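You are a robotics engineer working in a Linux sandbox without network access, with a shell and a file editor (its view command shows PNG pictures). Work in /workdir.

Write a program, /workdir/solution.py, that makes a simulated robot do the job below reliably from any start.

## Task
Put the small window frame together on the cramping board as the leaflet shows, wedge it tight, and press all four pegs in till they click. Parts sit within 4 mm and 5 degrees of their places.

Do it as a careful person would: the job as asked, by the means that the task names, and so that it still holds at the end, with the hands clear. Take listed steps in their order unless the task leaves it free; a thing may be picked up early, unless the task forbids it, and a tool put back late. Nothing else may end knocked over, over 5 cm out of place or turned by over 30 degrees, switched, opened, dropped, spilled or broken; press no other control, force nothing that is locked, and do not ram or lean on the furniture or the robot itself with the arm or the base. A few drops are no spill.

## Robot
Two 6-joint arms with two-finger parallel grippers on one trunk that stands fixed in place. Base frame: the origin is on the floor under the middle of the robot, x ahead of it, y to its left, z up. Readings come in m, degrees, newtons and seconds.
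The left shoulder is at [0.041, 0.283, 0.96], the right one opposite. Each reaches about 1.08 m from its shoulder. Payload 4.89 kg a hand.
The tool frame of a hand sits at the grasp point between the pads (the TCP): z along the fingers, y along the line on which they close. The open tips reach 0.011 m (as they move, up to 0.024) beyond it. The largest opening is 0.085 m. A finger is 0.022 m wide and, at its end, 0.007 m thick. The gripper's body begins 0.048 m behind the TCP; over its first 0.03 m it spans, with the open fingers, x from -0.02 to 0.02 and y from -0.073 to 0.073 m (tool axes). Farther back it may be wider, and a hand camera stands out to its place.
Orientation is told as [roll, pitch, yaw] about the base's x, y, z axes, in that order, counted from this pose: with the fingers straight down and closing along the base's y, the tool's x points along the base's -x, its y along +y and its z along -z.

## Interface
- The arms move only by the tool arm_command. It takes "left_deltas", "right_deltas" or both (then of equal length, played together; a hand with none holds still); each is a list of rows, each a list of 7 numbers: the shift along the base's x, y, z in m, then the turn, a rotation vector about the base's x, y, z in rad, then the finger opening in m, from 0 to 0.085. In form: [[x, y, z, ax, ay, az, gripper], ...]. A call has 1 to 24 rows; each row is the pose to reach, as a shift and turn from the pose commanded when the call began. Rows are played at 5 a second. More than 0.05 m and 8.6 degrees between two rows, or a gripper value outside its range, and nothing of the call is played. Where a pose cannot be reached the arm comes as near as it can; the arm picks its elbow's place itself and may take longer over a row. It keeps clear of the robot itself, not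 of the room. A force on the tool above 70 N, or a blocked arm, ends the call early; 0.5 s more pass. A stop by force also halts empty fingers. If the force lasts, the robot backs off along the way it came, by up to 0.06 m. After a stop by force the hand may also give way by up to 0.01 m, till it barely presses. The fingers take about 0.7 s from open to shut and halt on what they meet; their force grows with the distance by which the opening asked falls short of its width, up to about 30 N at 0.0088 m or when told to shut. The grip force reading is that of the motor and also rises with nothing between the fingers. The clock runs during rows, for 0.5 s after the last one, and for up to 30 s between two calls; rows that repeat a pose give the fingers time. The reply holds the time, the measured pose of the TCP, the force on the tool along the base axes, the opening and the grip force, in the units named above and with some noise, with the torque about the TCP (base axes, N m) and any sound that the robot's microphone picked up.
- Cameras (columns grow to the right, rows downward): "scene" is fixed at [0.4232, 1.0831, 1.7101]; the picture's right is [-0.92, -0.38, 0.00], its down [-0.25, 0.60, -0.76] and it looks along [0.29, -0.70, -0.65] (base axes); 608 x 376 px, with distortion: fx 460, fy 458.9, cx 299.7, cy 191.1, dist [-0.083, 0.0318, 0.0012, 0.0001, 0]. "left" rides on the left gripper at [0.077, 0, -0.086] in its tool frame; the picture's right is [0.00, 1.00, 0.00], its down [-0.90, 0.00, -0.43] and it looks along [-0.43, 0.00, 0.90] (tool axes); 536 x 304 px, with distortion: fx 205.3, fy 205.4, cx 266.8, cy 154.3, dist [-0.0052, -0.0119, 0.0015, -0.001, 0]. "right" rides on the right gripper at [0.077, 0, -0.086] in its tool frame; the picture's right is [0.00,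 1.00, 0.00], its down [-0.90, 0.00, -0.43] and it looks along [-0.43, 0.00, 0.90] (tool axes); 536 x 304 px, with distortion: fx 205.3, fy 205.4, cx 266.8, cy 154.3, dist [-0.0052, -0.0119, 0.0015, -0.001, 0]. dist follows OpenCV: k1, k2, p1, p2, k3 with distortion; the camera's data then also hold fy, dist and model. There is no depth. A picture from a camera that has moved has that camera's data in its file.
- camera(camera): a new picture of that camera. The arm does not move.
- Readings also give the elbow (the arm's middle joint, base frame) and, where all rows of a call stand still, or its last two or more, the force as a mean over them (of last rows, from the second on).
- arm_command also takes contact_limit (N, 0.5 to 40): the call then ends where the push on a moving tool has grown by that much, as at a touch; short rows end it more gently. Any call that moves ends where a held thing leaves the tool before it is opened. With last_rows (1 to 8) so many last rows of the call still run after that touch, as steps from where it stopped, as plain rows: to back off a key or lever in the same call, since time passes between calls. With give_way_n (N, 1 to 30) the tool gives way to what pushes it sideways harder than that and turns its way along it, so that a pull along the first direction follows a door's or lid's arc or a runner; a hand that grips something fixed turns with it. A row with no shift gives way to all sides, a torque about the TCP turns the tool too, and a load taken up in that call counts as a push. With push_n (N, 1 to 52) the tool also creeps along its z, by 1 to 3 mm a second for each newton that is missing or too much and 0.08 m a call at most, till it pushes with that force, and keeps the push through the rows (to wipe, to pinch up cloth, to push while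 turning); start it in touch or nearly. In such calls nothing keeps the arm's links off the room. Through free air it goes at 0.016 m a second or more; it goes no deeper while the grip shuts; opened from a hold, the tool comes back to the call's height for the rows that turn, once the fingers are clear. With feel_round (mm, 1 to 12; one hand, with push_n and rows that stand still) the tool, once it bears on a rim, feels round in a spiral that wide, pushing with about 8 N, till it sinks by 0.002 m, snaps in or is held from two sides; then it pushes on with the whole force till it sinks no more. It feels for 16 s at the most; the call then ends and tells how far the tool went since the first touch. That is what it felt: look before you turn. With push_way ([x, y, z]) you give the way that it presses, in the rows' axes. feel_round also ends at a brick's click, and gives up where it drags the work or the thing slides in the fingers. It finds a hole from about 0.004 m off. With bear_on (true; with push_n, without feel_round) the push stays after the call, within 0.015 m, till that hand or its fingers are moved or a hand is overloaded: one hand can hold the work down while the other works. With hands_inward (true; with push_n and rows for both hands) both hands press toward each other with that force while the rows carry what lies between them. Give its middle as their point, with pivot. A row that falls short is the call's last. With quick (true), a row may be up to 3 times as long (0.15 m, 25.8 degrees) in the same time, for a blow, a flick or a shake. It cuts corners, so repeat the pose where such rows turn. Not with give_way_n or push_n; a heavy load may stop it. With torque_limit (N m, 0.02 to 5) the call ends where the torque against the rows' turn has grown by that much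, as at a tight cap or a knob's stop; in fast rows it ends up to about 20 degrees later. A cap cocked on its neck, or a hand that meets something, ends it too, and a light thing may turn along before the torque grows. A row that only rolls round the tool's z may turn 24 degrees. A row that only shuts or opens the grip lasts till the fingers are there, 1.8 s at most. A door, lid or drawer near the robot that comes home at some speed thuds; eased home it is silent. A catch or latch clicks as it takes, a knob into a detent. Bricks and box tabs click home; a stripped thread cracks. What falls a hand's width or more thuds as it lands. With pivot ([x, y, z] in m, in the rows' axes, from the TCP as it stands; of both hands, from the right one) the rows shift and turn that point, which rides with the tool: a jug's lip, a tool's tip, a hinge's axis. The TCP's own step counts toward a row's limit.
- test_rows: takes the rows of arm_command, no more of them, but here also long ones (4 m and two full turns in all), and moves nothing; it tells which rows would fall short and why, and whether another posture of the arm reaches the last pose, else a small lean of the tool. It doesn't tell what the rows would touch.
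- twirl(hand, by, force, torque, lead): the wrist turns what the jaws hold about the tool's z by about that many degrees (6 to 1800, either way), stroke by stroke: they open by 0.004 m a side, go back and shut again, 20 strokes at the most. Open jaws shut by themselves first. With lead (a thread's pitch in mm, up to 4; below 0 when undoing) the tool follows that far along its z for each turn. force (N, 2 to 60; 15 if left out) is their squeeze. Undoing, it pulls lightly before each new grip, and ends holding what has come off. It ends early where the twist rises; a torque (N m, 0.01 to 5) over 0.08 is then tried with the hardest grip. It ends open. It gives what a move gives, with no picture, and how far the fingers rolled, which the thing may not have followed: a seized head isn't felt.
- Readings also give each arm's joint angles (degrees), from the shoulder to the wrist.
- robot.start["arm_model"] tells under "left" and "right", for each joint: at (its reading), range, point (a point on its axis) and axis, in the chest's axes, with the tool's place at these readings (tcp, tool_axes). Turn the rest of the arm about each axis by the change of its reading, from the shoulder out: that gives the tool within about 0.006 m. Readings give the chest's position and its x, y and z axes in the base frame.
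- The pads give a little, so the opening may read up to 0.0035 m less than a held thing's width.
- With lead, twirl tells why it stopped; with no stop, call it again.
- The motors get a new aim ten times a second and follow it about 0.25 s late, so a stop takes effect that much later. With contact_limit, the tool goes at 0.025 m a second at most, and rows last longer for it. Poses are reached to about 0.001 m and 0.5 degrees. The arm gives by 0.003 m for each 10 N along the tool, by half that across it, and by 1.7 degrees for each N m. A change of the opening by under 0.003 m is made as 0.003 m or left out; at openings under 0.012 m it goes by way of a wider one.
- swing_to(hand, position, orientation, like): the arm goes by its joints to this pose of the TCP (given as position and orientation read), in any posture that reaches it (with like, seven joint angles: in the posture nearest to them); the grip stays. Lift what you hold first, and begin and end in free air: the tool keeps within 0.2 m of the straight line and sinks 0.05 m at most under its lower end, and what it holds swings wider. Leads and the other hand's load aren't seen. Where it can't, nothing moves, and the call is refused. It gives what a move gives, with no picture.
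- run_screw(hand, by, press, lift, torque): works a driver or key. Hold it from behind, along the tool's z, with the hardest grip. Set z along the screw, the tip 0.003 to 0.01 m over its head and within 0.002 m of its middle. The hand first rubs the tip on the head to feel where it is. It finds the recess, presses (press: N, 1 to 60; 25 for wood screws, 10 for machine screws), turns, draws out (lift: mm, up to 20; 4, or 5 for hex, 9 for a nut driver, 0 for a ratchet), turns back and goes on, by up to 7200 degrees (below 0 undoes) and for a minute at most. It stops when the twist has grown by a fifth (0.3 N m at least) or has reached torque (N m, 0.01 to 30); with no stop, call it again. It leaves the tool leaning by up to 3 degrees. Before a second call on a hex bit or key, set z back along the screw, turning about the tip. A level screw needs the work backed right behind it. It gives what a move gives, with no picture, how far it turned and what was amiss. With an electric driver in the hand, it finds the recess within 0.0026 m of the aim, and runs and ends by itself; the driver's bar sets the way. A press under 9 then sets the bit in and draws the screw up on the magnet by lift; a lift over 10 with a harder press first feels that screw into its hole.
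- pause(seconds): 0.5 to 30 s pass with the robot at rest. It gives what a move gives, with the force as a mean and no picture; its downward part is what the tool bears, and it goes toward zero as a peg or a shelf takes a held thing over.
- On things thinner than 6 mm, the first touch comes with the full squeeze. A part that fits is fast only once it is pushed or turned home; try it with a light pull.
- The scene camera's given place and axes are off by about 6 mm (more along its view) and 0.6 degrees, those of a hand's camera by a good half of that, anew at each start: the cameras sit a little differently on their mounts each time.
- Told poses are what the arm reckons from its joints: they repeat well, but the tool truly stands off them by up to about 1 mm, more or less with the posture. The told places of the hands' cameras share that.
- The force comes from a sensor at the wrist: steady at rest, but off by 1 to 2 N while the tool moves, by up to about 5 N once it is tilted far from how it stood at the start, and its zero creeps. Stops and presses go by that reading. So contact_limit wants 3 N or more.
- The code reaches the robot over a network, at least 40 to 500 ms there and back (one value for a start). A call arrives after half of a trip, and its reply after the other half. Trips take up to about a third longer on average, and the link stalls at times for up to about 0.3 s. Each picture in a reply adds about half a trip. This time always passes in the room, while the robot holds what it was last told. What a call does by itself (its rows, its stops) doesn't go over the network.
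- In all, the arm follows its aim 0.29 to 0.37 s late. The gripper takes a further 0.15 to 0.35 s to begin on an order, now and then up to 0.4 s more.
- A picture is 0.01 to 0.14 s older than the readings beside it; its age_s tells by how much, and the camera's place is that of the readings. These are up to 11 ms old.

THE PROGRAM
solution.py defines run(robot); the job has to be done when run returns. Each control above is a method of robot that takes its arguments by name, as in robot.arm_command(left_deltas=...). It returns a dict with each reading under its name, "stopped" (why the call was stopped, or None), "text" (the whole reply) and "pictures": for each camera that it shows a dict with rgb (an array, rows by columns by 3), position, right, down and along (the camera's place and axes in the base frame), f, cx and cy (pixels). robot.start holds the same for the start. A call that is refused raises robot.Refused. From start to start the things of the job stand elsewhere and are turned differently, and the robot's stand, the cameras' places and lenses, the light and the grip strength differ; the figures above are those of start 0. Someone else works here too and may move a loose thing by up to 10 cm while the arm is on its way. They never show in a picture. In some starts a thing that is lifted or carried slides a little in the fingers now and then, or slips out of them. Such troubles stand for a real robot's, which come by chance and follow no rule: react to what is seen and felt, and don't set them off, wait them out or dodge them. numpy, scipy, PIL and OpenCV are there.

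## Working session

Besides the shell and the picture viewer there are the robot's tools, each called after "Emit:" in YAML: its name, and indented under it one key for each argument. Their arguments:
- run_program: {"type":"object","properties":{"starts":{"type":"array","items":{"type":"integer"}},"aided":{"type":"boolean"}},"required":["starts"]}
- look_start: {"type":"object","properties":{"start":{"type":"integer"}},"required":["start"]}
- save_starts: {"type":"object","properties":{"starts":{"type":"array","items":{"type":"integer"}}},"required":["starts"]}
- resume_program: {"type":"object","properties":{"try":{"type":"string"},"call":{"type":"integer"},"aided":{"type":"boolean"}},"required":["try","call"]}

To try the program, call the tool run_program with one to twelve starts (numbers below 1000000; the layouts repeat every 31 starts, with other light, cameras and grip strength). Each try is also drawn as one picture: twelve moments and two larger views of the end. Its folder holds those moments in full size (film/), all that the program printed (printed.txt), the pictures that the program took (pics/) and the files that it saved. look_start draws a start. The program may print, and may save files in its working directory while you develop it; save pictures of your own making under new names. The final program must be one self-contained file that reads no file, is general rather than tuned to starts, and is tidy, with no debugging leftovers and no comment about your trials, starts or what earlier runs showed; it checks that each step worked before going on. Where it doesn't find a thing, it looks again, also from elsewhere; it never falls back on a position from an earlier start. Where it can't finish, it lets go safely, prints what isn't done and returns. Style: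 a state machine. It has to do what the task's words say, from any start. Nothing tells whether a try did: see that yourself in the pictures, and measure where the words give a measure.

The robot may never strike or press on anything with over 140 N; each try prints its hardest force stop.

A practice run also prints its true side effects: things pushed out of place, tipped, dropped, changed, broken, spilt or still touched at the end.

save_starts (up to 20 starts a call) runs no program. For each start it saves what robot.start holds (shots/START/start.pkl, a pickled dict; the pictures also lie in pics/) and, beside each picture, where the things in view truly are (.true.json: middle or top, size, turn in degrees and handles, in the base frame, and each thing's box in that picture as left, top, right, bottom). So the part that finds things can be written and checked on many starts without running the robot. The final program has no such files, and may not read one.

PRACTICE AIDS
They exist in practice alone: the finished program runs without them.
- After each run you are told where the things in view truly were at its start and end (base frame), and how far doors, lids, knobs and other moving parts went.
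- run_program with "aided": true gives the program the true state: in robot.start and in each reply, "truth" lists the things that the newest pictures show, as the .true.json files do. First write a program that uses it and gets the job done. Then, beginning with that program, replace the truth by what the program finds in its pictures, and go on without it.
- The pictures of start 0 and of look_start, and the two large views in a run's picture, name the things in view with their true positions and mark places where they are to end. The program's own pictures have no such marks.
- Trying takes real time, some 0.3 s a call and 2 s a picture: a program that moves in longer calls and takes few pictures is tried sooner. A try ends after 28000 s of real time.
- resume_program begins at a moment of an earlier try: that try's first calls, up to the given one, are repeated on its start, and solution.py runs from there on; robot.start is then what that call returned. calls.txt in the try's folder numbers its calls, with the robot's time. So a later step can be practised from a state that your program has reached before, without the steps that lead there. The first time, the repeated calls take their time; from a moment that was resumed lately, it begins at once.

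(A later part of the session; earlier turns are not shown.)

```bash
cd /workdir && cat src/70_plan.py
```

```text
# ---------------------------------------------------------------- planning

# Where along its length each part may be taken, the best place first.
HOLDS = {STILE: (0.0, 0.02, -0.02, 0.04, -0.04, 0.06, -0.06), RAIL: (0.0, 0.015, -0.015, 0.03, -0.03),
         WEDGE: (0.012, 0.024, 0.0, 0.036, -0.012), DOG: (0.017, 0.01, 0.022, 0.0), PEG: (0.014, 0.018, 0.021, 0.0)}
OVER_ALL = 0.855                                # with the TCP this high, the fingers pass over every part
TILTS = np.arange(-60.0, 56.0, 5.0)
# Spots of the bench, in the board's frame, where a part may be put down to be taken anew.
STOPOVERS = [(x, y) for y in (0.27, -0.27, 0.36, -0.36) for x in (-0.1, 0.0)]
PAD_POINT = 0.008                               # the middle of a grip lies this far back from the fingertips


class Plan:
    """A way for one arm to take a thing at one tool pose and to leave it at another."""

    def __init__(self, cost, arm, start, end=None, opening=OPEN, width=None, goal=None):
        self.cost, self.arm, self.start, self.end = cost, arm, start, end
        self.opening, self.width, self.goal = opening, width, goal


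def cheapest(plans):
    return min(filter(None, plans), key=lambda plan: plan.cost, default=None)


def holds(thing):
    """Rows of: the point between the pads, the way they close, the thing's width and depth there, and a cost."""
    shape, rows = thing.shape, []
    length, across, deep = shape.size
    if shape in ROUND:
        turns = np.arange(0.0, 360.0, 15.0 if thing.upright else 180.0)
        ways = [frame(yaw=heading(thing.axis) + turn)[:3, 1] for turn in turns]
    else:
        ways = [sign * thing.pose[:3, 2 if thing.on_side else 1] for sign in (1.0, -1.0)]
    for rank, along in enumerate(HOLDS[shape]):
        sizes = 0.02 + 0.16 * (along + PAD) if shape is WEDGE else across, deep
        rows += [(*thing.middle + along * thing.axis, *way, *sizes[::-1 if thing.on_side else 1], 0.3 * rank) for way in ways]
    if shape in ROUND and abs(thing.axis[2]) < 0.1:
        rows += [(*thing.middle + aside * ways[0], *np.cross(way, UP), length, deep, 1.0 + 150.0 * abs(aside))
                 for aside in (0.0, 0.004, -0.004, 0.007, -0.007) for way in ways]
    return np.array(rows)


def grips(thing, floor):
    """Tool poses that take the thing, the width between the pads at each, and how poor a grip it is."""
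    rows, rounded = holds(thing), thing.shape in ROUND
    extras = [0.0] if thing.upright else [0.0, 0.004] if rounded else [0.0, 0.005, 0.01, 0.014, 0.017]
    row, tilt, extra = combinations(np.arange(len(rows)), TILTS, extras)
    point, way, (width, deep, cost) = rows[row, :3], rows[row, 3:6], rows[row, 6:].T
    to_tip = PAD_POINT * np.cos(np.radians(tilt))
    to_corner = to_tip + PAD * abs(np.sin(np.radians(tilt)))
    rise = np.maximum(0.0, floor + (0.002 if rounded else 0.005) + to_corner - point[:, 2]) + extra
    poses = np.c_[point + rise[:, None] * unit(UP - way[:, 2:] * way), wrap(heading(way) - 90.0), tilt,
                  np.degrees(np.arcsin(way[:, 2]))]
    poses[:, :3] -= tool_frames(poses)[:, :3, 2] * (tip_reach(width) - PAD_POINT)[:, None]
    if rounded:
        bite = to_corner - rise
        cost, keep = cost + 100.0 * extra, bite > 0.0025
    else:
        bite = deep / 2 - rise + to_tip
        cost, keep = cost + 3.0 * ramp(bite, 0.018, 0.005) ** 2, bite > 0.0055
    return poses[keep], width[keep], cost[keep]


def likenesses(shape, pose):
    """The poses in which a thing of that shape fills the same room as in this one."""
    if shape in ROUND:
        return [pose @ frame(roll=spin) for spin in np.arange(0.0, 360.0, 5.0)]
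    return [pose @ frame(yaw=yaw) for yaw in ((0.0, 180.0) if shape is RAIL else (0.0,))]


def fingertips(poses, opening, rise=0.0):
    """The corners of the fingers at each pose, up to that height over their ends."""
    tip = tip_reach(opening)
    pieces = [box(-PAD, PAD, -opening / 2 - thick, opening / 2 + thick, tip - max(rise, back), tip - back)
              for thick, back in ((0.0065, 0.0), (0.0125, 0.007)) if back <= rise]
    frames = tool_frames(poses)
    return np.vstack([carry(piece, CUBE) for piece in pieces]) @ frames[:, :3, :3].transpose(0, 2, 1) + frames[:, None, :3, 3]


class Planner:
    """Chooses grips, pushes, routes and viewpoints that are in reach and touch nothing else."""

    def __init__(self, scene, arms):
        self.scene, self.arms = scene, arms
        self.tried = []

    def obstacles(self, arm, thing=None):
        """All that this arm has to keep clear of while it works on the thing."""
        return np.vstack([self.scene.obstacles(thing)] + [other.boxes(other.home) for other in self.arms if other is not arm])

    def strain(self, arm, poses):
        """How awkward each pose is, or how like one that has failed; infinite if it or the air above is out of reach."""
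        posture, above = (Posture(arm.side, tool_frames(poses + [0, 0, rise, 0, 0, 0])) for rise in (0.0, 0.05))
        cost = (1.5 * ramp(above.stretch, 0.785, 0.811) + (poses[:, 4] / 35.0) ** 2 + 0.4 * ramp(poses[:, 4], 0.0, -30.0)
                + 0.5 * (posture.twist / 168.0) ** 2 + 0.4 * arm.parked)
        for pose in self.tried:
            cost += 1.0 * ((norm(poses[:, :3] - pose[:3], axis=1) < 0.006) & (abs(wrap(poses[:, 3:] - pose[3:])).max(1) < 8.0))
        return np.where(posture.in_reach & above.in_reach, cost, np.inf)

    @staticmethod
    def room(arm, poses, opening, obstacles, load=None):
        """The gap between the obstacles and the arm, with its load, at each pose."""
        frames = tool_frames(poses)
        pieces = gripper_boxes(opening) if load is None else np.vstack([gripper_boxes(opening), load])
        return clearance(np.concatenate([frames[:, None] @ pieces, Posture(arm.side, frames).boxes()], 1), obstacles)

    def crowding(self, arm, poses, openings, thing, poses_of_thing):
        """How close the hand comes to other things, and its body to the thing itself; infinite if it touches."""
        gap, obstacles = np.zeros(len(poses)), self.obstacles(arm, thing)
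        relative = inv(poses_of_thing) @ tool_frames(poses)
        for opening in np.unique(openings):
            same = openings == opening
            gap[same] = np.minimum(self.room(arm, poses[same], opening, obstacles),
                                   clearance(relative[same][:, None] @ gripper_boxes(opening)[4:], thing.shape.boxes))
        return np.where(gap > 0.0012, 3.0 * ramp(gap, 0.006, 0.001) ** 2, np.inf)

    def takes(self, arm, thing):
        """The grips that this arm can make on the thing where it lies: poses, widths, openings and costs."""
        poses, widths, costs = grips(thing, self.scene.floor(thing.middle))
        costs = costs + self.strain(arm, poses)
        index, slack = combinations(np.flatnonzero(np.isfinite(costs)), [0.008, 0.004, 0.002])
        poses, widths, openings = poses[index], widths[index], widths[index] + 2 * slack
        costs = costs[index] + 2.0 * ramp(slack, 0.008, 0.002) ** 2 + self.crowding(arm, poses, openings, thing, thing.pose)
        order = [i for i in np.argsort(costs) if np.isfinite(costs[i])]
        order = np.array(order, int)[np.sort(np.unique(index[order], return_index=True)[1])]
        return poses[order], widths[order], openings[order], costs[order]

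    def vacant(self, thing, poses, margin):
        """Those of the poses at which the thing would keep that margin from all that it doesn't rest on."""
        raised = np.array([frame(z=margin + 0.001) @ pose @ thing.shape.boxes for pose in poses])
        gaps = clearance(raised, self.scene.obstacles(thing), 2 * margin)
        return [pose for pose, gap in zip(poses, gaps) if gap > margin]

    def transfer(self, thing, goals, takes=None):
        """The best plan that takes the thing to one of the goal poses, or None."""
        best = None
        for arm in self.arms if len(goals) else ():
            starts, widths, openings, costs = takes[arm] if takes else self.takes(arm, thing)
            grip, goal = combinations(np.arange(len(starts)), np.arange(len(goals)))
            ends = tool_poses(np.array(goals)[goal] @ inv(thing.pose) @ tool_frames(starts)[grip])
            total = np.where((abs(ends[:, 4]) < 61.0) & (abs(ends[:, 5]) < 3.0), costs[grip] + self.strain(arm, ends), np.inf)
            order = np.argsort(total)[:min(np.isfinite(total).sum(), 3000)]
            for batch in np.split(order, range(100, len(order), 300)) if len(order) else ():
                if best and total[batch[0]] >= best.cost:
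                    break
                full = total[batch] + self.crowding(arm, ends[batch], widths[grip[batch]] + 0.006, thing,
                                                    np.array(goals)[goal[batch]])
                i, cost = batch[full.argmin()], full.min()
                if np.isfinite(cost):
                    best = cheapest([best, Plan(cost, arm, starts[grip[i]], ends[i], openings[grip[i]],
                                                widths[grip[i]], goals[goal[i]])])
        return best

    def free_spots(self, thing, rest):
        """The poses in which the thing, turned as in that rest, can be put on a free spot of the bench."""
        height = rest[2, 3] - Thing(thing.shape, rest).corners[:, 2].min() + BENCH_Z - BOARD_Z
        rest = frame(*-rest[:3, 3]) @ rest
        return self.vacant(thing, [self.scene.on_board(x, y, height, yaw) @ rest
                                   for x, y in STOPOVERS for yaw in np.arange(0.0, 360.0, 45.0)], 0.02)

    def set_down(self, arm):
        """The best plan that puts what the arm holds on a free spot, or None."""
        spots = np.reshape(self.free_spots(arm.held, arm.held.pose), (-1, 4, 4))
        ends = tool_poses(spots @ inv(arm.grasp))
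        costs = self.strain(arm, ends) + self.crowding(arm, ends, np.full(len(ends), arm.width + 0.008), arm.held, spots)
        return cheapest(Plan(cost, arm, arm.aim, end, goal=spot) for cost, end, spot in zip(costs, ends, spots) if cost < np.inf)

    def stopover(self, thing, goals):
        """The best plan that puts the thing down where it can be taken to one of the goals, or None."""
        takes = {arm: self.takes(arm, thing) for arm in self.arms}
        stands = thing.shape is DOG and thing.axis[2] > 0.99
        spots = self.free_spots(thing, STANDING)[::8] if stands else self.free_spots(thing, np.eye(4))
        lying, plans = thing.pose, []
        for spot in spots if any(len(poses) for poses, *_ in takes.values()) else ():
            first = self.transfer(thing, likenesses(thing.shape, spot), takes)
            if first and not any(plan.cost < first.cost + 1.0 for plan in plans):
                thing.pose = spot
                second = self.transfer(thing, goals)
                thing.pose = lying
                if second:
                    first.cost += second.cost
                    plans.append(first)
        return cheapest(plans)

    def touches(self, thing, starts, ends, opening, costs=0.0):
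        """The best of the straight strokes from starts to ends, for whichever arm, or None."""
        plans = []
        for arm in self.arms:
            cost = costs + np.maximum(self.strain(arm, starts), self.strain(arm, ends))
            gap = np.min([self.room(arm, poses, opening, self.obstacles(arm, thing))
                          for poses in (starts, (starts + ends) / 2, ends)], 0)
            gap = np.minimum(gap, clearance(tool_frames(starts)[:, None] @ gripper_boxes(opening), thing.boxes))
            cost = np.where(gap > 0.0012, cost + 3.0 * ramp(gap, 0.005, 0.001) ** 2, np.inf)
            if np.isfinite(cost.min()):
                plans.append(Plan(cost.min(), arm, starts[cost.argmin()], ends[cost.argmin()], opening))
        return cheapest(plans)

    def push(self, thing, spot, way, travel, opening=0.0):
        """A plan that pushes the thing along the level way, with the fingertips at that spot of its side."""
        turns, tilts, asides = combinations([0.0, 180.0] if opening else [0.0, 90.0, 180.0, 270.0], TILTS, [0.0, 0.003, -0.003])
        poses = np.c_[np.zeros((len(turns), 3)), heading(way) + turns, tilts, np.zeros(len(turns))]
        top, floor, aside = thing.corners[:, 2].max(), self.scene.floor(thing.middle), np.cross(UP, way)
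        ends, fingers = fingertips(poses, opening), fingertips(poses, opening, top - floor - 0.008)
        poses[:, :3] = (np.r_[spot[:2], floor + 0.006] - np.outer(ends[..., 2].min(1), UP)
                        - np.outer((fingers @ way).max(1), way) + np.outer(asides - (ends @ aside).mean(1), aside))
        return self.touches(thing, shifted(poses, -0.008 * way), shifted(poses, travel * way), opening,
                            100.0 * abs(asides) + 0.3 * (turns % 180 == 0))

    def press(self, thing, spot, travel):
        """A plan that brings the lowest edge of the shut fingers down on that spot of the thing's top."""
        yaws, tilts = combinations(np.arange(-180.0, 180.0, 15.0), TILTS)
        poses = np.c_[np.zeros((len(yaws), 3)), yaws, tilts, np.zeros(len(yaws))]
        edge = np.c_[np.sign(tilts) * (PAD - 0.001), np.zeros(len(yaws)), np.full(len(yaws), tip_reach(0.0))]
        poses[:, :3] = spot - (tool_frames(poses)[:, :3, :3] @ edge[:, :, None])[..., 0]
        return self.touches(thing, shifted(poses, 0.008 * UP), shifted(poses, travel), 0.0)

    def drag(self, thing):
        """A plan that draws the thing along under the fingertips, to where it is easier to take, or None."""
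        lying, floor, plans = thing.pose, self.scene.floor(thing.middle), []
        top = thing.middle + thing.shape.size[2] / 2 * UP
        for way in (frame(yaw=yaw)[:3, 0] for yaw in heading(thing.axis) + np.arange(0.0, 360.0, 30.0)):
            for distance in (0.015, 0.03, 0.06, 0.09):
                swept = [frame(*(share * distance * way)) @ lying for share in (0.25, 0.5, 0.75, 1.0)]
                plan = self.press(thing, top, distance * way)
                if not plan or len(self.vacant(thing, swept, 0.0003)) < len(swept) or self.scene.floor(swept[-1][:3, 3]) < floor - 0.003:
                    break
                thing.pose, plan.goal = swept[-1], swept[-1]
                hemmed = 20.0 - 200.0 * clearance(frame(z=0.03) @ thing.boxes, self.scene.obstacles(thing))
                plan.cost += 20.0 * distance + min(self.takes(arm, thing)[-1].min(initial=hemmed) for arm in self.arms)
                thing.pose = lying
                plans.append(plan)
        return cheapest(plans)

    def route(self, arm, goal):
        """The poses of a clear way to the goal."""
        start, goal = arm.aim, arm.unwound(goal)
        middle, dice = (start + goal) / 2, np.random.default_rng(0)
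        inward = middle[:3] + 0.12 * unit(np.array([0.55, 0.1 * arm.side, middle[2]]) - middle[:3])
        ways = [[], [np.r_[start[:3], goal[3:]]], [np.r_[goal[:3], start[3:]]], [np.r_[inward, start[3:]], np.r_[inward, goal[3:]]]]
        for first, last in [start, goal] + dice.normal(size=(25, 2, 6)) * [0.06, 0.1, 0.0, 15.0, 0.0, 0.0]:
            ways += [[first], [last], [first, last]]
        for via, margin in itertools.product(ways, (0.018 if arm.held else 0.012, 0.009)):
            poses = self.raised(arm, path_through([start, *via, goal], 0.015, 6.0), margin)
            if poses is not None:
                return [*poses, goal]
        raise Trouble("there is no clear way for the arm")

    def raised(self, arm, poses, margin):
        """The way raised till it clears all things by that margin, or None. A load is kept low, lest it fall far."""
        low = self.scene.obstacles(arm.held, post=False)
        tall = np.vstack([self.scene.post()] + [other.boxes(other.pose) for other in self.arms if other is not arm])
        load = arm.grasp @ arm.held.shape.boxes if arm.held else None
        opening = max(arm.opening, min(arm.width, OPEN))

        def least_rise(is_enough):
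            rise = np.zeros(len(poses))
            for step in 0.16 / 2.0 ** np.arange(7):
                rise += step * ~is_enough(poses + np.outer(rise + step - 0.0025, np.eye(6)[2]))
            return rise

        needed = poses[:, 2] + least_rise(lambda trial: self.room(arm, trial, opening, low, load) > margin)
        apart = abs(np.subtract.outer(*[np.arange(len(poses))] * 2))
        heights = (needed - 0.008 * np.maximum(apart - 1, 0)).max(1)
        if not arm.held or self.scene.missing():
            spare = least_rise(lambda trial: ~Posture(arm.side, tool_frames(trial)).in_reach) - 0.005
            heights = np.maximum(heights, np.minimum(OVER_ALL + 0.02 * bool(arm.held), poses[:, 2] + spare))
        poses = np.c_[poses[:, :2], heights, poses[:, 3:]]
        if Posture(arm.side, tool_frames(poses[2:])).in_reach.all() and self.room(arm, poses, opening, tall, load).min() > 0.0005:
            return poses

    def viewpoint(self, spot, distance, arms, yaw=None):
        """The arm and the pose from which its camera best sees the spot at about that distance."""
        yaws, tilts, farther = combinations(np.arange(-90.0, 91.0, 15.0), np.arange(-10.0, 41.0, 5.0), [0.0, 0.03, 0.06, 0.12])
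        poses = np.c_[np.zeros((len(yaws), 3)), yaws, tilts, np.zeros(len(yaws))]
        sight = LENS + (distance + farther)[:, None] * unit(np.array([-0.25, 0.0, 1.0]))
        poses[:, :3] = spot - (tool_frames(poses)[:, :3, :3] @ sight[:, :, None])[..., 0]
        plans = []
        for arm in arms:
            cost = self.strain(arm, poses) + 20.0 * farther + (0.0 if yaw is None else ((yaws - yaw) / 20.0) ** 2)
            cost[self.room(arm, poses, OPEN, self.obstacles(arm)) < 0.025] = np.inf
            if np.isfinite(cost.min()):
                plans.append(Plan(cost.min(), arm, poses[cost.argmin()]))
        return cheapest(plans)
```

```bash
cd /workdir && sed -n 1,270p src/80_job.py
```

```text
# ---------------------------------------------------------------- the leaflet's steps

class Step:
    """One part's place in the board's frame, where it is first put down, and the state that seats it."""

    def __init__(self, name, shape, place, seat, lanes=()):
        self.name, self.shape, self.place, self.seat, self.lanes = name, shape, place, seat, lanes
        self.done, self.clicked, self.tries = False, False, 0

    def misfit(self, thing, board):
        """How far the thing is from the place, along the board's axes, and by what angle."""
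        seen = inv(board.pose) @ thing.pose
        alike = seen[:3, 0] @ self.place[:3, 0]
        return seen[:3, 3] - self.place[:3, 3], np.degrees(np.arccos(min(abs(alike) if self.shape is RAIL else alike, 1.0)))

    def has_arrived(self, thing, board):
        """Whether the thing is at the place, or on the way from where it is put down."""
        offset, angle = self.misfit(thing, board)
        offsets = np.array([np.zeros(3)] + [lane[:3, 3] - self.place[:3, 3] for lane in self.lanes])
        margin = [0.018, 0.018, 0.005] if self.lanes else [0.005, 0.005, 0.02]
        is_level = self.shape in ROUND or abs(thing.pose[2, 2]) > 0.998
        return is_level and angle < 28.0 and (offset > offsets.min(0) - margin).all() and (offset < offsets.max(0) + margin).all()


def leaflet_steps():
    sides = (("left", 1), ("right", -1))
    return ([Step("far stile", STILE, frame(0.105, 0.0, 0.015, 90.0), "square_up",
                  [frame(x, -0.018, 0.015, 90.0) for x in (0.07, 0.04, 0.0)])]
            + [Step(f"{name} rail", RAIL, frame(0.03, 0.095 * side, 0.015), "slide_in", [frame(-0.025, 0.095 * side, 0.015)])
               for name, side in sides]
            + [Step("near stile", STILE, frame(-0.045, 0.0, 0.015, -90.0), "slide_in", [frame(-0.1, 0.0, 0.015, -90.0)])]
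            + [Step(f"{name} dog", DOG, frame(-0.0975, 0.085 * side, 0.01) @ STANDING, "press_in") for name, side in sides]
            + [Step(f"{name} wedge", WEDGE, frame(-0.075, 0.085 * side, 0.012, -94.57), "drive_wedge",
                    [frame(x, 0.085 * side - 0.068, 0.012, yaw) for x, yaw in ((-0.095, -108.0), (-0.098, -110.0))])
               for name, side in sides]
            + [Step(f"{row} {name} peg", PEG, frame(x, 0.095 * side, 0.029) @ STANDING, "press_in")
               for row, x in (("far", 0.1), ("near", -0.04)) for name, side in sides])


# ---------------------------------------------------------------- the job

# Where each camera looks to be calibrated: a spot of the board, the distance and the yaw, for the left arm.
CALIBRATION = [(0.0, 0.03, 0.33, 0.0), (-0.02, 0.0, 0.28, -80.0), (-0.07, 0.08, 0.2, 0.0), (-0.02, 0.13, 0.28, 80.0)]
# Spots of the bench to look at, in the board's frame.
SURVEY = {"left": [(-0.07, 0.38), (-0.07, 0.56), (0.1, 0.5), (0.22, 0.3)],
          "right": [(-0.07, -0.28), (-0.07, -0.42), (0.1, -0.38), (0.23, -0.2)]}
SEARCH = list(itertools.product((-0.1, 0.04, 0.18), np.arange(-0.45, 0.61, 0.15))) + [(0.3, y) for y in (-0.4, 0.4, 0.55)]
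WEDGE_BITE = 0.0023                             # a wedge is tight this far past its drawn place
TRIES = 14


class Job:
    """The state machine: each state does its work and returns the next one."""

    def __init__(self, robot):
        self.arms = [Arm(robot, "left"), Arm(robot, "right")]
        self.steps = leaflet_steps()
        self.scene = self.planner = self.step = self.part = self.plan = self.retreat = None
        self.troubles, self.inspected = 0, False

    def run(self):
        state = self.find_board
        while state:
            try:
                state = state()
            except Trouble as trouble:
                print(f"{self.step.name if self.step else 'survey'}: {trouble}")
                self.troubles += 1
                state = self.recover if self.troubles < 4 * TRIES and self.scene else self.finish

    # ------------------------------------------------------------ moving and looking

    def travel(self, arm, pose, opening=None, rest=1):
        for other in self.arms:
            if other is not arm and not other.parked:
                other.follow(self.planner.route(other, other.home))
        self.arm, corners = arm, self.planner.route(arm, pose)
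        if opening is not None and abs(opening - arm.opening) > 0.002:
            arm.move(corners[0], rest=0)
            arm.opening = opening
        arm.follow(corners, step=0.015 if arm.held else 0.04, rest=rest)

    def look_at(self, spot, distance, arms=None, yaw=None):
        plan = self.planner.viewpoint(spot, distance, arms or self.arms, yaw)
        if not plan:
            raise Trouble("there is no place to look from")
        self.travel(plan.arm, plan.start, OPEN, rest=2)
        return plan.arm.look()

    def measure(self, arm, thing, *mates):
        """Looks at the thing, if need be also from elsewhere; forgets it and says so if it is not to be seen."""
        scene = self.scene
        for yaw in (None, -50.0, 50.0):
            view = arm.look() if yaw is None else self.look_at(thing.middle, 0.2, yaw=yaw)
            if thing in scene.refresh(view, thing, scene.host(thing), *mates):
                return True
            if thing not in scene.things:
                return False
        scene.forget(thing)
        return False

    def confirm(self, thing):
        """Keeps a new find only if fresh views bear it out."""
        scene = self.scene
        scene.things.remove(thing)
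        if self.planner.viewpoint(thing.middle, 0.17, self.arms):
            views = [self.look_at(thing.middle, 0.17, yaw=yaw) for yaw in (-40.0, 40.0)]
            if not scene.host(thing):
                scene.lay(thing, views)
            self.note("confirm", thing.shape.name, np.round(thing.middle, 3), round(scene.likeness(thing, views), 2))
            if scene.admit([(scene.likeness(thing, views), thing)]):
                return
        scene.phantoms.append(thing)

    def approach(self, thing, make_plan, *mates):
        """Goes to just short of the plan's start, looks at the thing, and plans anew from what it sees."""
        plan = make_plan()
        for attempt in range(3):
            if not plan:
                break
            axis = tool_frames(plan.start)[:3, 2]
            lookout = plan.arm.within_reach(plan.start, -axis * max(0.05, (plan.start[2] - OVER_ALL) / axis[2]))
            self.travel(plan.arm, plan.arm.above(lookout, OVER_ALL), OPEN, rest=2)
            if not self.measure(plan.arm, thing, *mates):
                raise Trouble(f"the {thing.shape.name} is not where it was")
            before, plan = plan, make_plan()
            if plan and plan.arm is before.arm and (attempt or norm(plan.start[:3] - before.start[:3]) < 0.02):
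                return plan
        raise Trouble(f"there is no way to get at the {thing.shape.name}")

    def come_down(self, plan):
        """Lowers the hand to the plan's start."""
        arm = plan.arm
        self.planner.tried.append(plan.start)
        self.travel(arm, arm.above(plan.start))
        arm.set_fingers(plan.opening)
        if arm.move(plan.start, step=0.005, touch=5.0):
            raise Trouble("the fingers came down on something")

    def rise(self, arm, away=np.zeros(3)):
        """Lifts the empty hand clear of the work."""
        back = shifted(arm.aim, away)
        arm.follow([back, arm.above(back)], step=0.015, rest=0)

    def withdraw(self, arm, away=np.zeros(3)):
        """Lifts the empty hand clear and looks at what it has done."""
        self.rise(arm, away)
        arm.move(arm.within_reach(arm.aim, -0.03 * arm.tool[:3, 2]), step=0.015, rest=0)
        arm.set_fingers(OPEN)
        self.measure(arm, self.part)

    def grip(self, thing, plan):
        arm = plan.arm
        self.come_down(plan)
        arm.set_fingers(plan.width - 0.01)
        if not -0.006 < arm.width - plan.width < 0.003:
            raise Trouble(f"the grip on the {thing.shape.name} is not right")
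        view = arm.look()
        self.scene.refresh(view, thing)
        share, shown = support(thing, [view], self.scene.others(thing))
        self.note("grip", round(arm.width * 1000, 1), round(share, 2), round(shown, 2))
        if thing not in self.scene.things or shown > 0.18 and share < 0.45:
            raise Trouble(f"the {thing.shape.name} has been moved")
        arm.held, arm.grasp = thing, inv(arm.tool) @ thing.pose

    def let_go(self, arm, pose=None):
        thing, arm.held = arm.held, None
        arm.set_fingers(arm.width + 0.008)
        if pose is not None:
            thing.pose = pose

    def steady(self, arm, view):
        """Finds out from the view whether the held thing has slid in the fingers."""
        thing = arm.held
        before, others = thing.pose, self.scene.others(thing)
        axes = frame(*carry(arm.tool, [0.0, 0.0, 0.015]), arm.pose[3])
        tried = [(support(thing, [view], others)[0] + 0.1, thing.pose)]
        for slide, turn in itertools.product((0.0, 0.004, 0.008, 0.012), (0.0, 7.0, -7.0)):
            trial = Thing(thing.shape, axes @ frame(z=-slide, pitch=turn) @ inv(axes) @ before)
            fit(trial, [view], others, IN_HAND, axes, (8.0, 4.0, 2.5, 1.5, 1.0))
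            tried.append((support(trial, [view], others)[0] - 0.004 * abs(turn), trial.pose))
        share, pose = max(tried, key=lambda each: each[0])
        if share > 0.6:
            thing.pose, arm.grasp = pose, inv(arm.tool) @ pose
        self.note("steady", round(tried[0][0], 2), round(share, 2), np.round((inv(axes)[:3, :3] @ (pose - before)[:3, 3]) * 1000, 1),
                  np.round(Rotation.from_matrix(inv(axes)[:3, :3] @ pose[:3, :3] @ before[:3, :3].T @ axes[:3, :3]).as_rotvec(degrees=True), 1))

    def delivery(self, arm, goal):
        """The tool pose that puts the held thing at the goal."""
        thing, turn = arm.held, np.eye(4)
        if thing.shape in ROUND:
            turn[:3, :3] = Rotation.align_vectors([goal[:3, 0]], [thing.axis])[0].as_matrix()
        else:
            turn[:3, :3] = goal[:3, :3] @ thing.pose[:3, :3].T
        for share in (1.0, 0.5, 0.0):
            part = nudge(np.r_[0.0, 0.0, 0.0, share * Rotation.from_matrix(turn[:3, :3]).as_rotvec(degrees=True)])
            end = tool_poses(frame(*goal[:3, 3]) @ part @ frame(*-thing.middle) @ arm.tool)
            if np.isfinite(self.planner.strain(arm, end[None])[0]):
                return end
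        raise Trouble(f"the {thing.shape.name} sits askew in the fingers")

    def note(self, *words):
        pass

    # ------------------------------------------------------------ states

    def find_board(self):
        for arm in self.arms:
            arm.opening = OPEN
            arm.follow([np.r_[arm.home[0], arm.aim[1], max(arm.aim[2], arm.home[2]), arm.aim[3:]], arm.home])
        for x, y in ((0.7, 0.08), (0.7, 0.3), (0.62, 0.0), (0.8, 0.15)):
            self.arm.follow([np.r_[self.arm.aim[:2], 1.05, 0.0, 5.0, 0.0], np.array([x, y, 1.05, 0.0, 5.0, 0.0])], rest=2)
            board = board_in(self.arm.look())
            if board:
                self.scene = Scene(board)
                self.planner = Planner(self.scene, self.arms)
                return self.survey
        raise Trouble("the board is not to be seen")

    def survey(self):
        scene, views = self.scene, []
        for arm in self.arms:
            own = [self.look_at(scene.on_board(x, y * arm.side)[:3, 3], distance, [arm], yaw * arm.side)
                   for x, y, distance, yaw in CALIBRATION]
            calibrate(arm, own, scene.board, [])
            views += own + [self.look_at(scene.on_board(x, y, BENCH_Z - BOARD_Z)[:3, 3], 0.33, [arm], 0.0)
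                            for x, y in SURVEY[arm.name]]
        fit(scene.board, views, [], FIXED, reaches=(1.5, 1.0))
        scene.surveyed = scene.board.pose
        leaflet = leaflet_in(views, scene.board)
        if not leaflet:
            raise Trouble("the leaflet is not to be seen")
        scene.things = [leaflet]
        scene.complete(views)
        return self.choose

    def search(self):
        """Looks over the bench, from where a thing was last seen outwards, till nothing is missing."""
        scene, views = self.scene, []
        loss = np.r_[scene.last_loss[:2], BOARD_Z]
        spots = sorted((scene.on_board(x, y)[:3, 3] for x, y in SEARCH), key=lambda spot: norm(spot - loss))
        for spot, yaws in [(loss, (-70.0, 0.0, 70.0))] + [(spot, (None,)) for spot in spots]:
            if self.planner.viewpoint(spot, 0.21, self.arms):
                for yaw in yaws:
                    views.append(self.look_at(spot, 0.21, yaw=yaw))
                    scene.refresh(views[-1])
                for thing in scene.complete(views, spot):
                    self.confirm(thing)
                if not scene.missing():
                    return self.choose
        self.troubles += TRIES
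        raise Trouble("not to be found: " + ", ".join(shape.name for shape in scene.missing()))

    def choose(self):
        """Takes up the first of the leaflet's steps that is not done."""
        if self.scene.missing():
            return self.search
        for self.step in self.steps:
            step, self.part = self.step, self.part_at(self.step)
            step.done = bool(self.part) and self.is_seated(step, self.part)
            if not step.done:
                if not step.tries:
                    self.planner.tried = []
                step.tries += 1
                if step.tries > TRIES:
                    return self.finish
                self.inspected = False
                return getattr(self, step.seat) if self.part else self.bring
        return self.finish if self.inspected else self.inspect
```

```bash
cd /workdir && sed -n 270,520p src/80_job.py; cat dev/x_log.py dev/x_drop.py
```

```text
        return self.finish if self.inspected else self.inspect

    def part_at(self, step):
        return next((thing for thing in self.scene.all(step.shape) if step.has_arrived(thing, self.scene.board)), None)

    def is_seated(self, step, part):
        offset, angle = step.misfit(part, self.scene.board)
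        leeway = 2.0 if self.steps[6].done and step.done or step.tries > 5 else 1.0
        if step.shape is PEG:
            return step.clicked
        if step.shape is RAIL and self.steps[3].done:
            return True
        if step.shape is DOG:
            return offset[2] < 0.003
        if step.shape is WEDGE:
            return offset[1] > WEDGE_BITE - 0.0012 * leeway and abs(offset[0]) < 0.003
        return abs(offset[:2]).max() < 0.0016 * leeway and angle < 1.2 * leeway

    def hole(self, step):
        """The pose of a dog or peg in its hole, by where the hole was last seen."""
        place = self.scene.board.pose @ step.place
        if step.shape is PEG:
            place = min((stile.pose @ frame(x, y, 0.015) @ STANDING for stile in self.scene.all(STILE) for x, y in STILE_HOLES),
                        key=lambda pose: norm(pose[:3, 3] - place[:3, 3]))
        return place

    def bring(self):
        """Takes a free part and puts it in its hole, or down where it is slid home from."""
        step, scene, planner = self.step, self.scene, self.planner
        taken = [self.part_at(other) for other in self.steps]
        free = [thing for thing in scene.all(step.shape) if thing not in taken]
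        free = [thing for thing in free if scene.is_in_the_way(thing)] or free

        def goals(thing):
            places = planner.vacant(thing, [scene.board.pose @ lane for lane in step.lanes], 0.002) if step.lanes \
                else [self.hole(step)]
            return [pose for place in places for pose in likenesses(step.shape, place)]

        for method in (planner.transfer, planner.stopover):
            plans = {thing: method(thing, goals(thing)) for thing in free}
            plan = cheapest(plans.values())
            if plan:
                self.part = next(thing for thing in free if plans[thing] is plan)
                self.plan = self.approach(self.part, lambda: method(self.part, goals(self.part)))
                self.note("plan", self.plan.arm.name, method.__name__, round(self.plan.cost, 1), np.round(self.plan.start, 3), np.round(self.plan.end, 3))
                self.grip(self.part, self.plan)
                return self.insert if method == planner.transfer and not step.lanes else self.put_down
        self.part = min(free, key=lambda thing: norm(thing.middle - scene.board.middle))
        return self.drag

    def drag(self):
        """Draws a part that can't be taken where it lies to a better place."""
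        plan = self.approach(self.part, lambda: self.planner.drag(self.part))
        self.note("drag", plan.arm.name, np.round(plan.start, 3), np.round(plan.end, 3))
        self.come_down(plan)
        if not plan.arm.shift(-0.016 * UP, step=0.002, touch=3.0):
            raise Trouble(f"the {self.part.shape.name} is not under the fingers")
        plan.arm.stroke(np.r_[(plan.end - plan.start)[:2], 0.0], 5.0)
        self.part.pose = plan.goal
        self.withdraw(plan.arm)
        return self.choose

    def carry_over(self, hover):
        arm = self.plan.arm
        arm.shift(0.02 * UP, step=0.01, rest=0)
        self.travel(arm, shifted(self.plan.end, hover * UP), rest=2)
        return arm

    def put_down(self):
        arm, goal = self.carry_over(0.018), self.plan.goal
        view = arm.look()
        self.scene.refresh(view)
        self.steady(arm, view)
        end = self.delivery(arm, goal)
        arm.move(shifted(end, 0.016 * UP), step=0.01)
        arm.move(shifted(end, -0.002 * UP), step=0.002, touch=4.0)
        self.note("down", round((arm.pose[2] - end[2]) * 1000, 1))
        if arm.pose[2] > end[2] + 0.014:
            raise Trouble(f"the {self.part.shape.name} came down on something")
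        self.let_go(arm, goal)
        self.withdraw(arm)
        return self.choose

    def insert(self):
        """Lowers a dog or peg into its hole, and feels to either side for the hole if it meets the rim."""
        step, part = self.step, self.part
        depth = 0.025 if part.shape is PEG else 0.02
        arm = self.carry_over(depth + 0.014)
        clicks = arm.clicks
        for attempt, aside in enumerate((0.0, 0.003, -0.003) * 2):
            if not aside:
                view = arm.look()
                self.scene.refresh(view, *self.scene.all(STILE))
                if attempt:
                    self.steady(arm, view)
            end = self.delivery(arm, self.hole(step))
            end = shifted(end, aside * np.cross(arm.tool[:3, 1], UP))
            arm.move_exactly(shifted(end, (depth + 0.014) * UP))
            arm.move(shifted(end, 0.002 * UP), step=0.002, touch=5.0)
            self.note("insert", aside, round((arm.pose[2] - end[2]) * 1000, 1), arm.force)
            if arm.pose[2] < end[2] + depth - 0.007:
                step.clicked = arm.clicks > clicks
                self.let_go(arm, self.hole(step))
                self.withdraw(arm)
                return self.choose
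            arm.move(shifted(end, (depth + 0.014) * UP), step=0.005, rest=2)
        raise Trouble(f"the {part.shape.name} did not go into its hole")

    def square_up(self):
        """Pushes the far stile against the fence, or along it against the end stop."""
        stile, board = self.part, self.scene.board

        def plan():
            offset, angle = self.step.misfit(stile, board)
            if abs(offset[0]) > 0.0015 or angle > 1.0 or offset[1] > 0.0:
                return self.planner.push(stile, carry(stile.pose, [0.0, 0.02, 0.0]), board.pose[:3, 0], 0.003 - offset[0], 0.06)
            return self.planner.push(stile, carry(stile.pose, [-0.15, 0.0, 0.0]), board.pose[:3, 1], 0.003 - offset[1])

        push = self.approach(stile, plan)
        self.come_down(push)
        way = unit(push.end[:3] - push.start[:3])
        self.drive(push.arm, shifted(push.end, 0.006 * way), 8.0)
        offset, _ = self.step.misfit(stile, board)
        stile.pose = board.pose @ frame(y=offset[1] * (push.opening > 0)) @ self.step.place
        self.withdraw(push.arm, -0.008 * way)
        return self.choose

    def drive(self, arm, end, force):
        """Moves straight on to the end, slowly over the last stretch, till that force builds up."""
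        way, distance = unit(end[:3] - arm.aim[:3]), norm(end[:3] - arm.aim[:3])
        stopped = distance > 0.02 and arm.move(shifted(end, -0.016 * way), step=0.005, rest=0, touch=force)
        stopped = stopped or arm.move(end, step=0.002, touch=force)
        self.note("drive", stopped, np.round((arm.pose - end)[:3] * 1000, 1), arm.force)
        return stopped

    def mated(self):
        """The pose in which the part sits in the joints of the parts before it, as they were last seen."""
        far, *rails = (self.part_at(step) for step in self.steps[:3])
        if self.part.shape is RAIL:
            pose = far.pose @ inv(self.steps[0].place) @ self.step.place
            return pose if pose[:3, 0] @ self.part.axis > 0 else pose @ frame(yaw=180.0)
        along = unit(sum(rail.axis * np.sign(rail.axis[0]) for rail in rails))
        return frame(*(rails[0].middle + rails[1].middle) / 2 - 0.075 * along, heading(rails[0].middle - rails[1].middle) - 180.0)

    def slide_in(self):
        """Slides a rail into the far stile, or the near stile on to both rails."""
        part = self.part
        plan = self.approach(part, lambda: self.planner.transfer(part, [self.mated()]), *self.scene.all(RAIL))
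        goal, way = self.mated(), self.scene.board.pose[:3, 0]
        self.grip(part, plan)
        arm, left = plan.arm, (goal[:3, 3] - part.middle) @ way
        end = tool_poses(goal @ inv(arm.grasp))
        if left > 0.035:
            arm.move(shifted(end, -max(left - 0.01, 0.036) * way), step=0.004, touch=10.0)
        self.drive(arm, shifted(end, 0.006 * way), 15.0)
        short = max(0.0, (end[:3] - arm.pose[:3]) @ way)
        self.let_go(arm, frame(*-short * way) @ goal)
        self.withdraw(arm)
        return self.choose

    def drive_wedge(self):
        """Pushes the wedge in between its dog and the near stile, and watches it till it is tight."""
        wedge, board = self.part, self.scene.board
        tight = board.pose @ frame(y=WEDGE_BITE) @ self.step.place

        def plan():
            butt, home = (carry(pose, [0.05, 0.0, 0.0]) for pose in (wedge.pose, tight))
            return self.planner.push(wedge, butt, unit(home - butt) if norm(home - butt) > 0.02 else board.pose[:3, 1], norm(home - butt))

        push = self.approach(wedge, plan)
        arm, way = push.arm, unit(push.end[:3] - push.start[:3])
        self.note("push", arm.name, np.round(push.start, 3), np.round(push.end, 3))
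        self.come_down(push)
        self.drive(arm, shifted(push.end, -0.005 * way), 10.0)
        wedge.pose = frame(*arm.pose[:3] - push.end[:3]) @ tight
        for _ in range(5):
            seen = self.scene.refresh(arm.look(), wedge)
            left = WEDGE_BITE - self.step.misfit(wedge, board)[0][1]
            self.note("wedge left", wedge in seen, wedge.note, round(left * 1000, 1))
            onward = max(0.8 * left, 0.0006) * board.pose[:3, 1]
            if wedge not in seen or left < 0.0004 or arm.shift(onward, step=0.001, rest=2, touch=10.0):
                break
            wedge.pose = frame(*onward) @ wedge.pose
        self.withdraw(arm, -0.008 * way)
        return self.choose

    def press_in(self):
        """Presses a peg down till it clicks, or a dog till it sits on its shoulder."""
        part = self.part
        reach = part.shape.corners[0][:, 0].max()
        press = self.approach(part, lambda: self.planner.press(part, part.middle + reach * part.axis, -0.002 * UP))
        arm, clicks = press.arm, press.arm.clicks
        self.come_down(press)
        unloaded = arm.force[2]
        arm.shift(-0.03 * UP, step=0.002, touch=4.0)
        floor = self.hole(self.step)[2, 3] - part.middle[2] + press.end[2] - 0.006
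        while arm.clicks == clicks and arm.force[2] - unloaded < (48.0 if part.shape is PEG else 10.0) and arm.pose[2] > floor:
            arm.shift(-0.004 * UP, step=0.002, rest=2)
        self.note("press", arm.clicks - clicks, np.round(press.start[3:]), arm.force, round((arm.pose[2] - floor - 0.006) * 1000, 1))
        self.step.clicked, part.pose = arm.clicks > clicks, self.hole(self.step)
        self.withdraw(arm)
        return self.choose

    def inspect(self):
        """Measures all the parts once more."""
        for y in (0.08, -0.08):
            self.scene.refresh(self.look_at(self.scene.on_board(-0.02, y, 0.03)[:3, 3], 0.2, yaw=0.0), *self.scene.things)
        self.inspected = True
        return self.choose

    def recover(self):
        """Gets the hand empty and clear, and looks at the part that gave trouble."""
        arm = self.arm
        if arm.held and arm.width > arm.opening + 0.003:
            self.plan = None if self.plan.start is self.retreat else self.planner.set_down(arm)
            if self.plan:
                self.retreat = self.plan.start
                return self.put_down
        self.empty(arm)
        if not self.scene.things:
            return self.survey
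        if self.part in self.scene.things and self.planner.viewpoint(self.part.middle, 0.2, self.arms):
            self.look_at(self.part.middle, 0.2)
            self.measure(self.arm, self.part)
        return self.choose

    def empty(self, arm):
        """Lowers what the hand still holds, opens the fingers and lifts them clear."""
        thing, arm.held = arm.held, None
        if arm.width > arm.opening + 0.003:
            if thing:
                arm.shift(-0.1 * UP, step=0.004, touch=4.0)
            arm.set_fingers(arm.width + 0.008)
        if thing in self.scene.things:
            self.scene.forget(thing)
        self.rise(arm)

    def finish(self):
        for arm in self.arms:
            try:
                if self.planner and not arm.parked:
                    self.empty(arm)
                    arm.follow(self.planner.route(arm, arm.home))
            except Trouble as trouble:
                print(f"the {arm.name} arm stays where it is: {trouble}")
        undone = [step.name for step in self.steps if not step.done]
        print("Not done: " + ", ".join(undone) if undone else "The frame is together, wedged and pegged.")


def run(robot):
    Job(robot).run()
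import pickle as _pk, time as _tm, traceback as _tb
_LOG=[]; _TXT=[]; _JOB=[]
class _Spy:
    def __init__(s,r): s.r=r; s.start=r.start; s.time=r.start['time']; s.truth=r.start.get('truth'); s.n=0
    def __getattr__(s,k):
        f=getattr(s.r,k)
        def g(**kw):
            rep=f(**kw); s.n+=1; s.time=rep.get('time',s.time); s.last=rep
            if k=='camera': s.truth=rep.get('truth')
            else:
                h=[l for l in rep['text'].splitlines() if l.startswith('heard')]
                if h or (rep['stopped'] and 'as much as was asked' not in rep['stopped']): _say('  !',h,(rep['stopped'] or '')[:90])
            return rep
        return g
def _say(*w):
    r=_JOB[0].arms[0].robot
    _TXT.append(f"[{r.n} {r.time:.0f}s] "+' '.join(str(x.tolist()) if isinstance(x,np.ndarray) else str(x) for x in w))
_look=Arm.look
def _logged(self):
    v=_look(self); sc=_JOB[0].scene
    _LOG.append(dict(hand=self.name,picture={k:x for k,x in v.picture.items() if k!='rgb'},tool=v.tool,opening=v.opening,truth=self.robot.truth,time=self.robot.time,mount=self.mount,grey=self.grey,n=self.robot.n,
       things=sc and [(t.shape.name,t.pose,t is self.held) for t in sc.others()],surveyed=sc and sc.surveyed))
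    return v
Arm.look=_logged
_refresh=Scene.refresh
def _lr(self,view,*a):
    before=list(self.things); seen=_refresh(self,view,*a)
    _LOG[-1]['after']=[(t.shape.name,t.pose,t is view.hand.held) for t in self.others()]
    for t in before:
        if t not in self.things: _say('  lost',t.shape.name,np.round(t.middle,3),getattr(t,'note',None),'pic',len(_LOG)-1)
    for t in self.things:
        if t not in before: _say('  found',t.shape.name,np.round(t.middle,3),np.round(t.axis,2),getattr(t,'note',None),'pic',len(_LOG)-1)
    return seen
Scene.refresh=_lr
_complete=Scene.complete
def _lc(self,views,*a):
    before=list(self.things); res=_complete(self,views,*a)
    for t in self.things:
        if t not in before: _say('  found',t.shape.name,np.round(t.middle,3),np.round(t.axis,2),getattr(t,'note',None),'pic',len(_LOG)-1)
    return res
Scene.complete=_lc
Job.note=lambda self,*w:_say('  ',*w)
def _wrap(name):
    f=getattr(Job,name)
    def g(self):
        if name!='choose':
            m=self.step and self.part and self.step.misfit(self.part,self.scene.board)
            _say(name,self.step and self.step.name,*((np.round(m[0]*1000,1),round(m[1],1)) if m and name not in('put_down','insert','search','recover') else ()),'pic',len(_LOG))
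        try: return f(self)
        except Trouble as e: _say('  TROUBLE',e); raise
    g.__name__=name; setattr(Job,name,g)
for _n in 'find_board survey search choose bring put_down insert square_up slide_in drive_wedge press_in recover finish drag inspect'.split():
    if hasattr(Job,_n): _wrap(_n)
_print=print
def print(*a):
    if str(a[0]).startswith(('Not done','The frame','Trace')): _print(*a)
def run(robot):
    j=Job(_Spy(robot)); _JOB.append(j)
    try: j.run()
    except Exception: print(_tb.format_exc()); _say(_tb.format_exc())
    if j.scene: _say('end',[(s.name,np.round(s.misfit(j.part_at(s),j.scene.board)[0]*1000,1).tolist()) for s in j.steps if j.part_at(s)],'cpu',round(_tm.process_time()))
    _pk.dump(_LOG,open('log.pkl','wb')); open('trace.txt','w').write('\n'.join(_TXT)+'\n')
_DROP=dict(p={'stile':.3,'rail':.3,'wedge':.4,'dog':.5,'peg':.4},left=None,n=0)
_carry=Job.carry_over
def _c(self,hover):
    if 'rng' not in _DROP: _DROP['rng']=np.random.default_rng(int(abs(self.arms[0].robot.start['pictures']['left']['rgb'].astype(int).sum())))
    rng=_DROP['rng']; arm=self.plan.arm
    if rng.random()<_DROP['p'][arm.held.shape.name] and self.step.tries<4:
        _DROP['left']=rng.uniform(0.05,0.95)*(norm((self.plan.end-arm.aim)[:2])+.06)
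    try: return _carry(self,hover)
    finally: _DROP['left']=None
Job.carry_over=_c
_cmd=Arm.command
def _command(self,rows,**o):
    if _DROP['left'] is not None and self.held:
        rows=np.array(rows); gone=np.cumsum(norm(np.diff(np.vstack([np.zeros(6),rows])[:,:3],axis=0),axis=1))
        if gone[-1]<_DROP['left']: _DROP['left']-=gone[-1]
        else:
            k=int(np.searchsorted(gone,_DROP['left'])); _DROP['left']=None
            rows=rows[:k+3]
            rep=self.robot.arm_command(**{self.name+'_deltas':[[*map(float,r),self.opening if i<k else min(OPEN,self.width+.008)] for i,r in enumerate(rows)]})
            self.read(rep); self.aim=self.pose; self.opening=min(OPEN,self.width); at=self.held.middle.copy(); low=self.held.corners[:,2].min()
            self.robot.pause(seconds=3.0)
            tr=self.robot.camera(camera='scene').get('truth') or []
            known=[t for t in _JOB[0].scene.things if t is not self.held]
            new=[(t['name'],t['centre'],t['yaw'],t['tilt']) for t in tr if self.held.shape.name in t['name'] and not any(norm(o.middle-t['centre'])<.006 for o in known)]
            b=inv(_JOB[0].scene.board.pose)
            _say('  DROP',self.held.shape.name,np.round(carry(b,at),3),'bottom',round(low,3),'->',[(np.round(carry(b,c),3).tolist(),y,t) for _,c,y,t in new])
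            raise Trouble('the part slipped from the fingers')
    return _cmd(self,rows,**o)
Arm.command=_command
```

```bash
cd /workdir && ls runs | tail -20; cat dev/tr.py; for r in 12 14; do echo "== $r"; python dev/tr.py runs/018_start$r | cut -c1-200 | head -90; done
```

```text
017_start1
017_start10
017_start11
017_start12
017_start14
017_start15
017_start16
017_start4
017_start8
018_start0
018_start10
018_start11
018_start12
018_start14
018_start15
018_start16
018_start17
018_start4
018_start8
019_start8
# tr.py run [from_call] [n]: compact trace
import sys,re
L=open(f'/workdir/runs/{sys.argv[1]}/trace.txt').read().splitlines(); a=int(sys.argv[2]) if len(sys.argv)>2 else 0; n=int(sys.argv[3]) if len(sys.argv)>3 else 60
out=[]
for l in L:
    m=re.match(r'\[(\d+) (\d+)s\] *(.*)',l)
    if m and int(m.group(1))<a: continue
    t=(m.group(1)+' '+m.group(3)) if m else l
    out.append(re.sub(r'(?<=\d)\.0(?=[,\]])','',t).replace(', ',',')[:170])
print('\n'.join(out[:n]))
== 12
== 14Traceback (most recent call last):
  File "/workdir/dev/tr.py", line 3, in <module>
    L=open(f'/workdir/runs/{sys.argv[1]}/trace.txt').read().splitlines(); a=int(sys.argv[2]) if len(sys.argv)>2 else 0; n=int(sys.argv[3]) if len(sys.argv)>3 else 60
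      ~~~~^^^^^^^^^^^^^^^^^^^^^^^^^^^^^^^^^^^^^^^^^^
FileNotFoundError: [Errno 2] No such file or directory: '/workdir/runs/runs/018_start12/trace.txt'
Traceback (most recent call last):
  File "/workdir/dev/tr.py", line 3, in <module>
    L=open(f'/workdir/runs/{sys.argv[1]}/trace.txt').read().splitlines(); a=int(sys.argv[2]) if len(sys.argv)>2 else 0; n=int(sys.argv[3]) if len(sys.argv)>3 else 60
      ~~~~^^^^^^^^^^^^^^^^^^^^^^^^^^^^^^^^^^^^^^^^^^
FileNotFoundError: [Errno 2] No such file or directory: '/workdir/runs/runs/018_start14/trace.txt'
```

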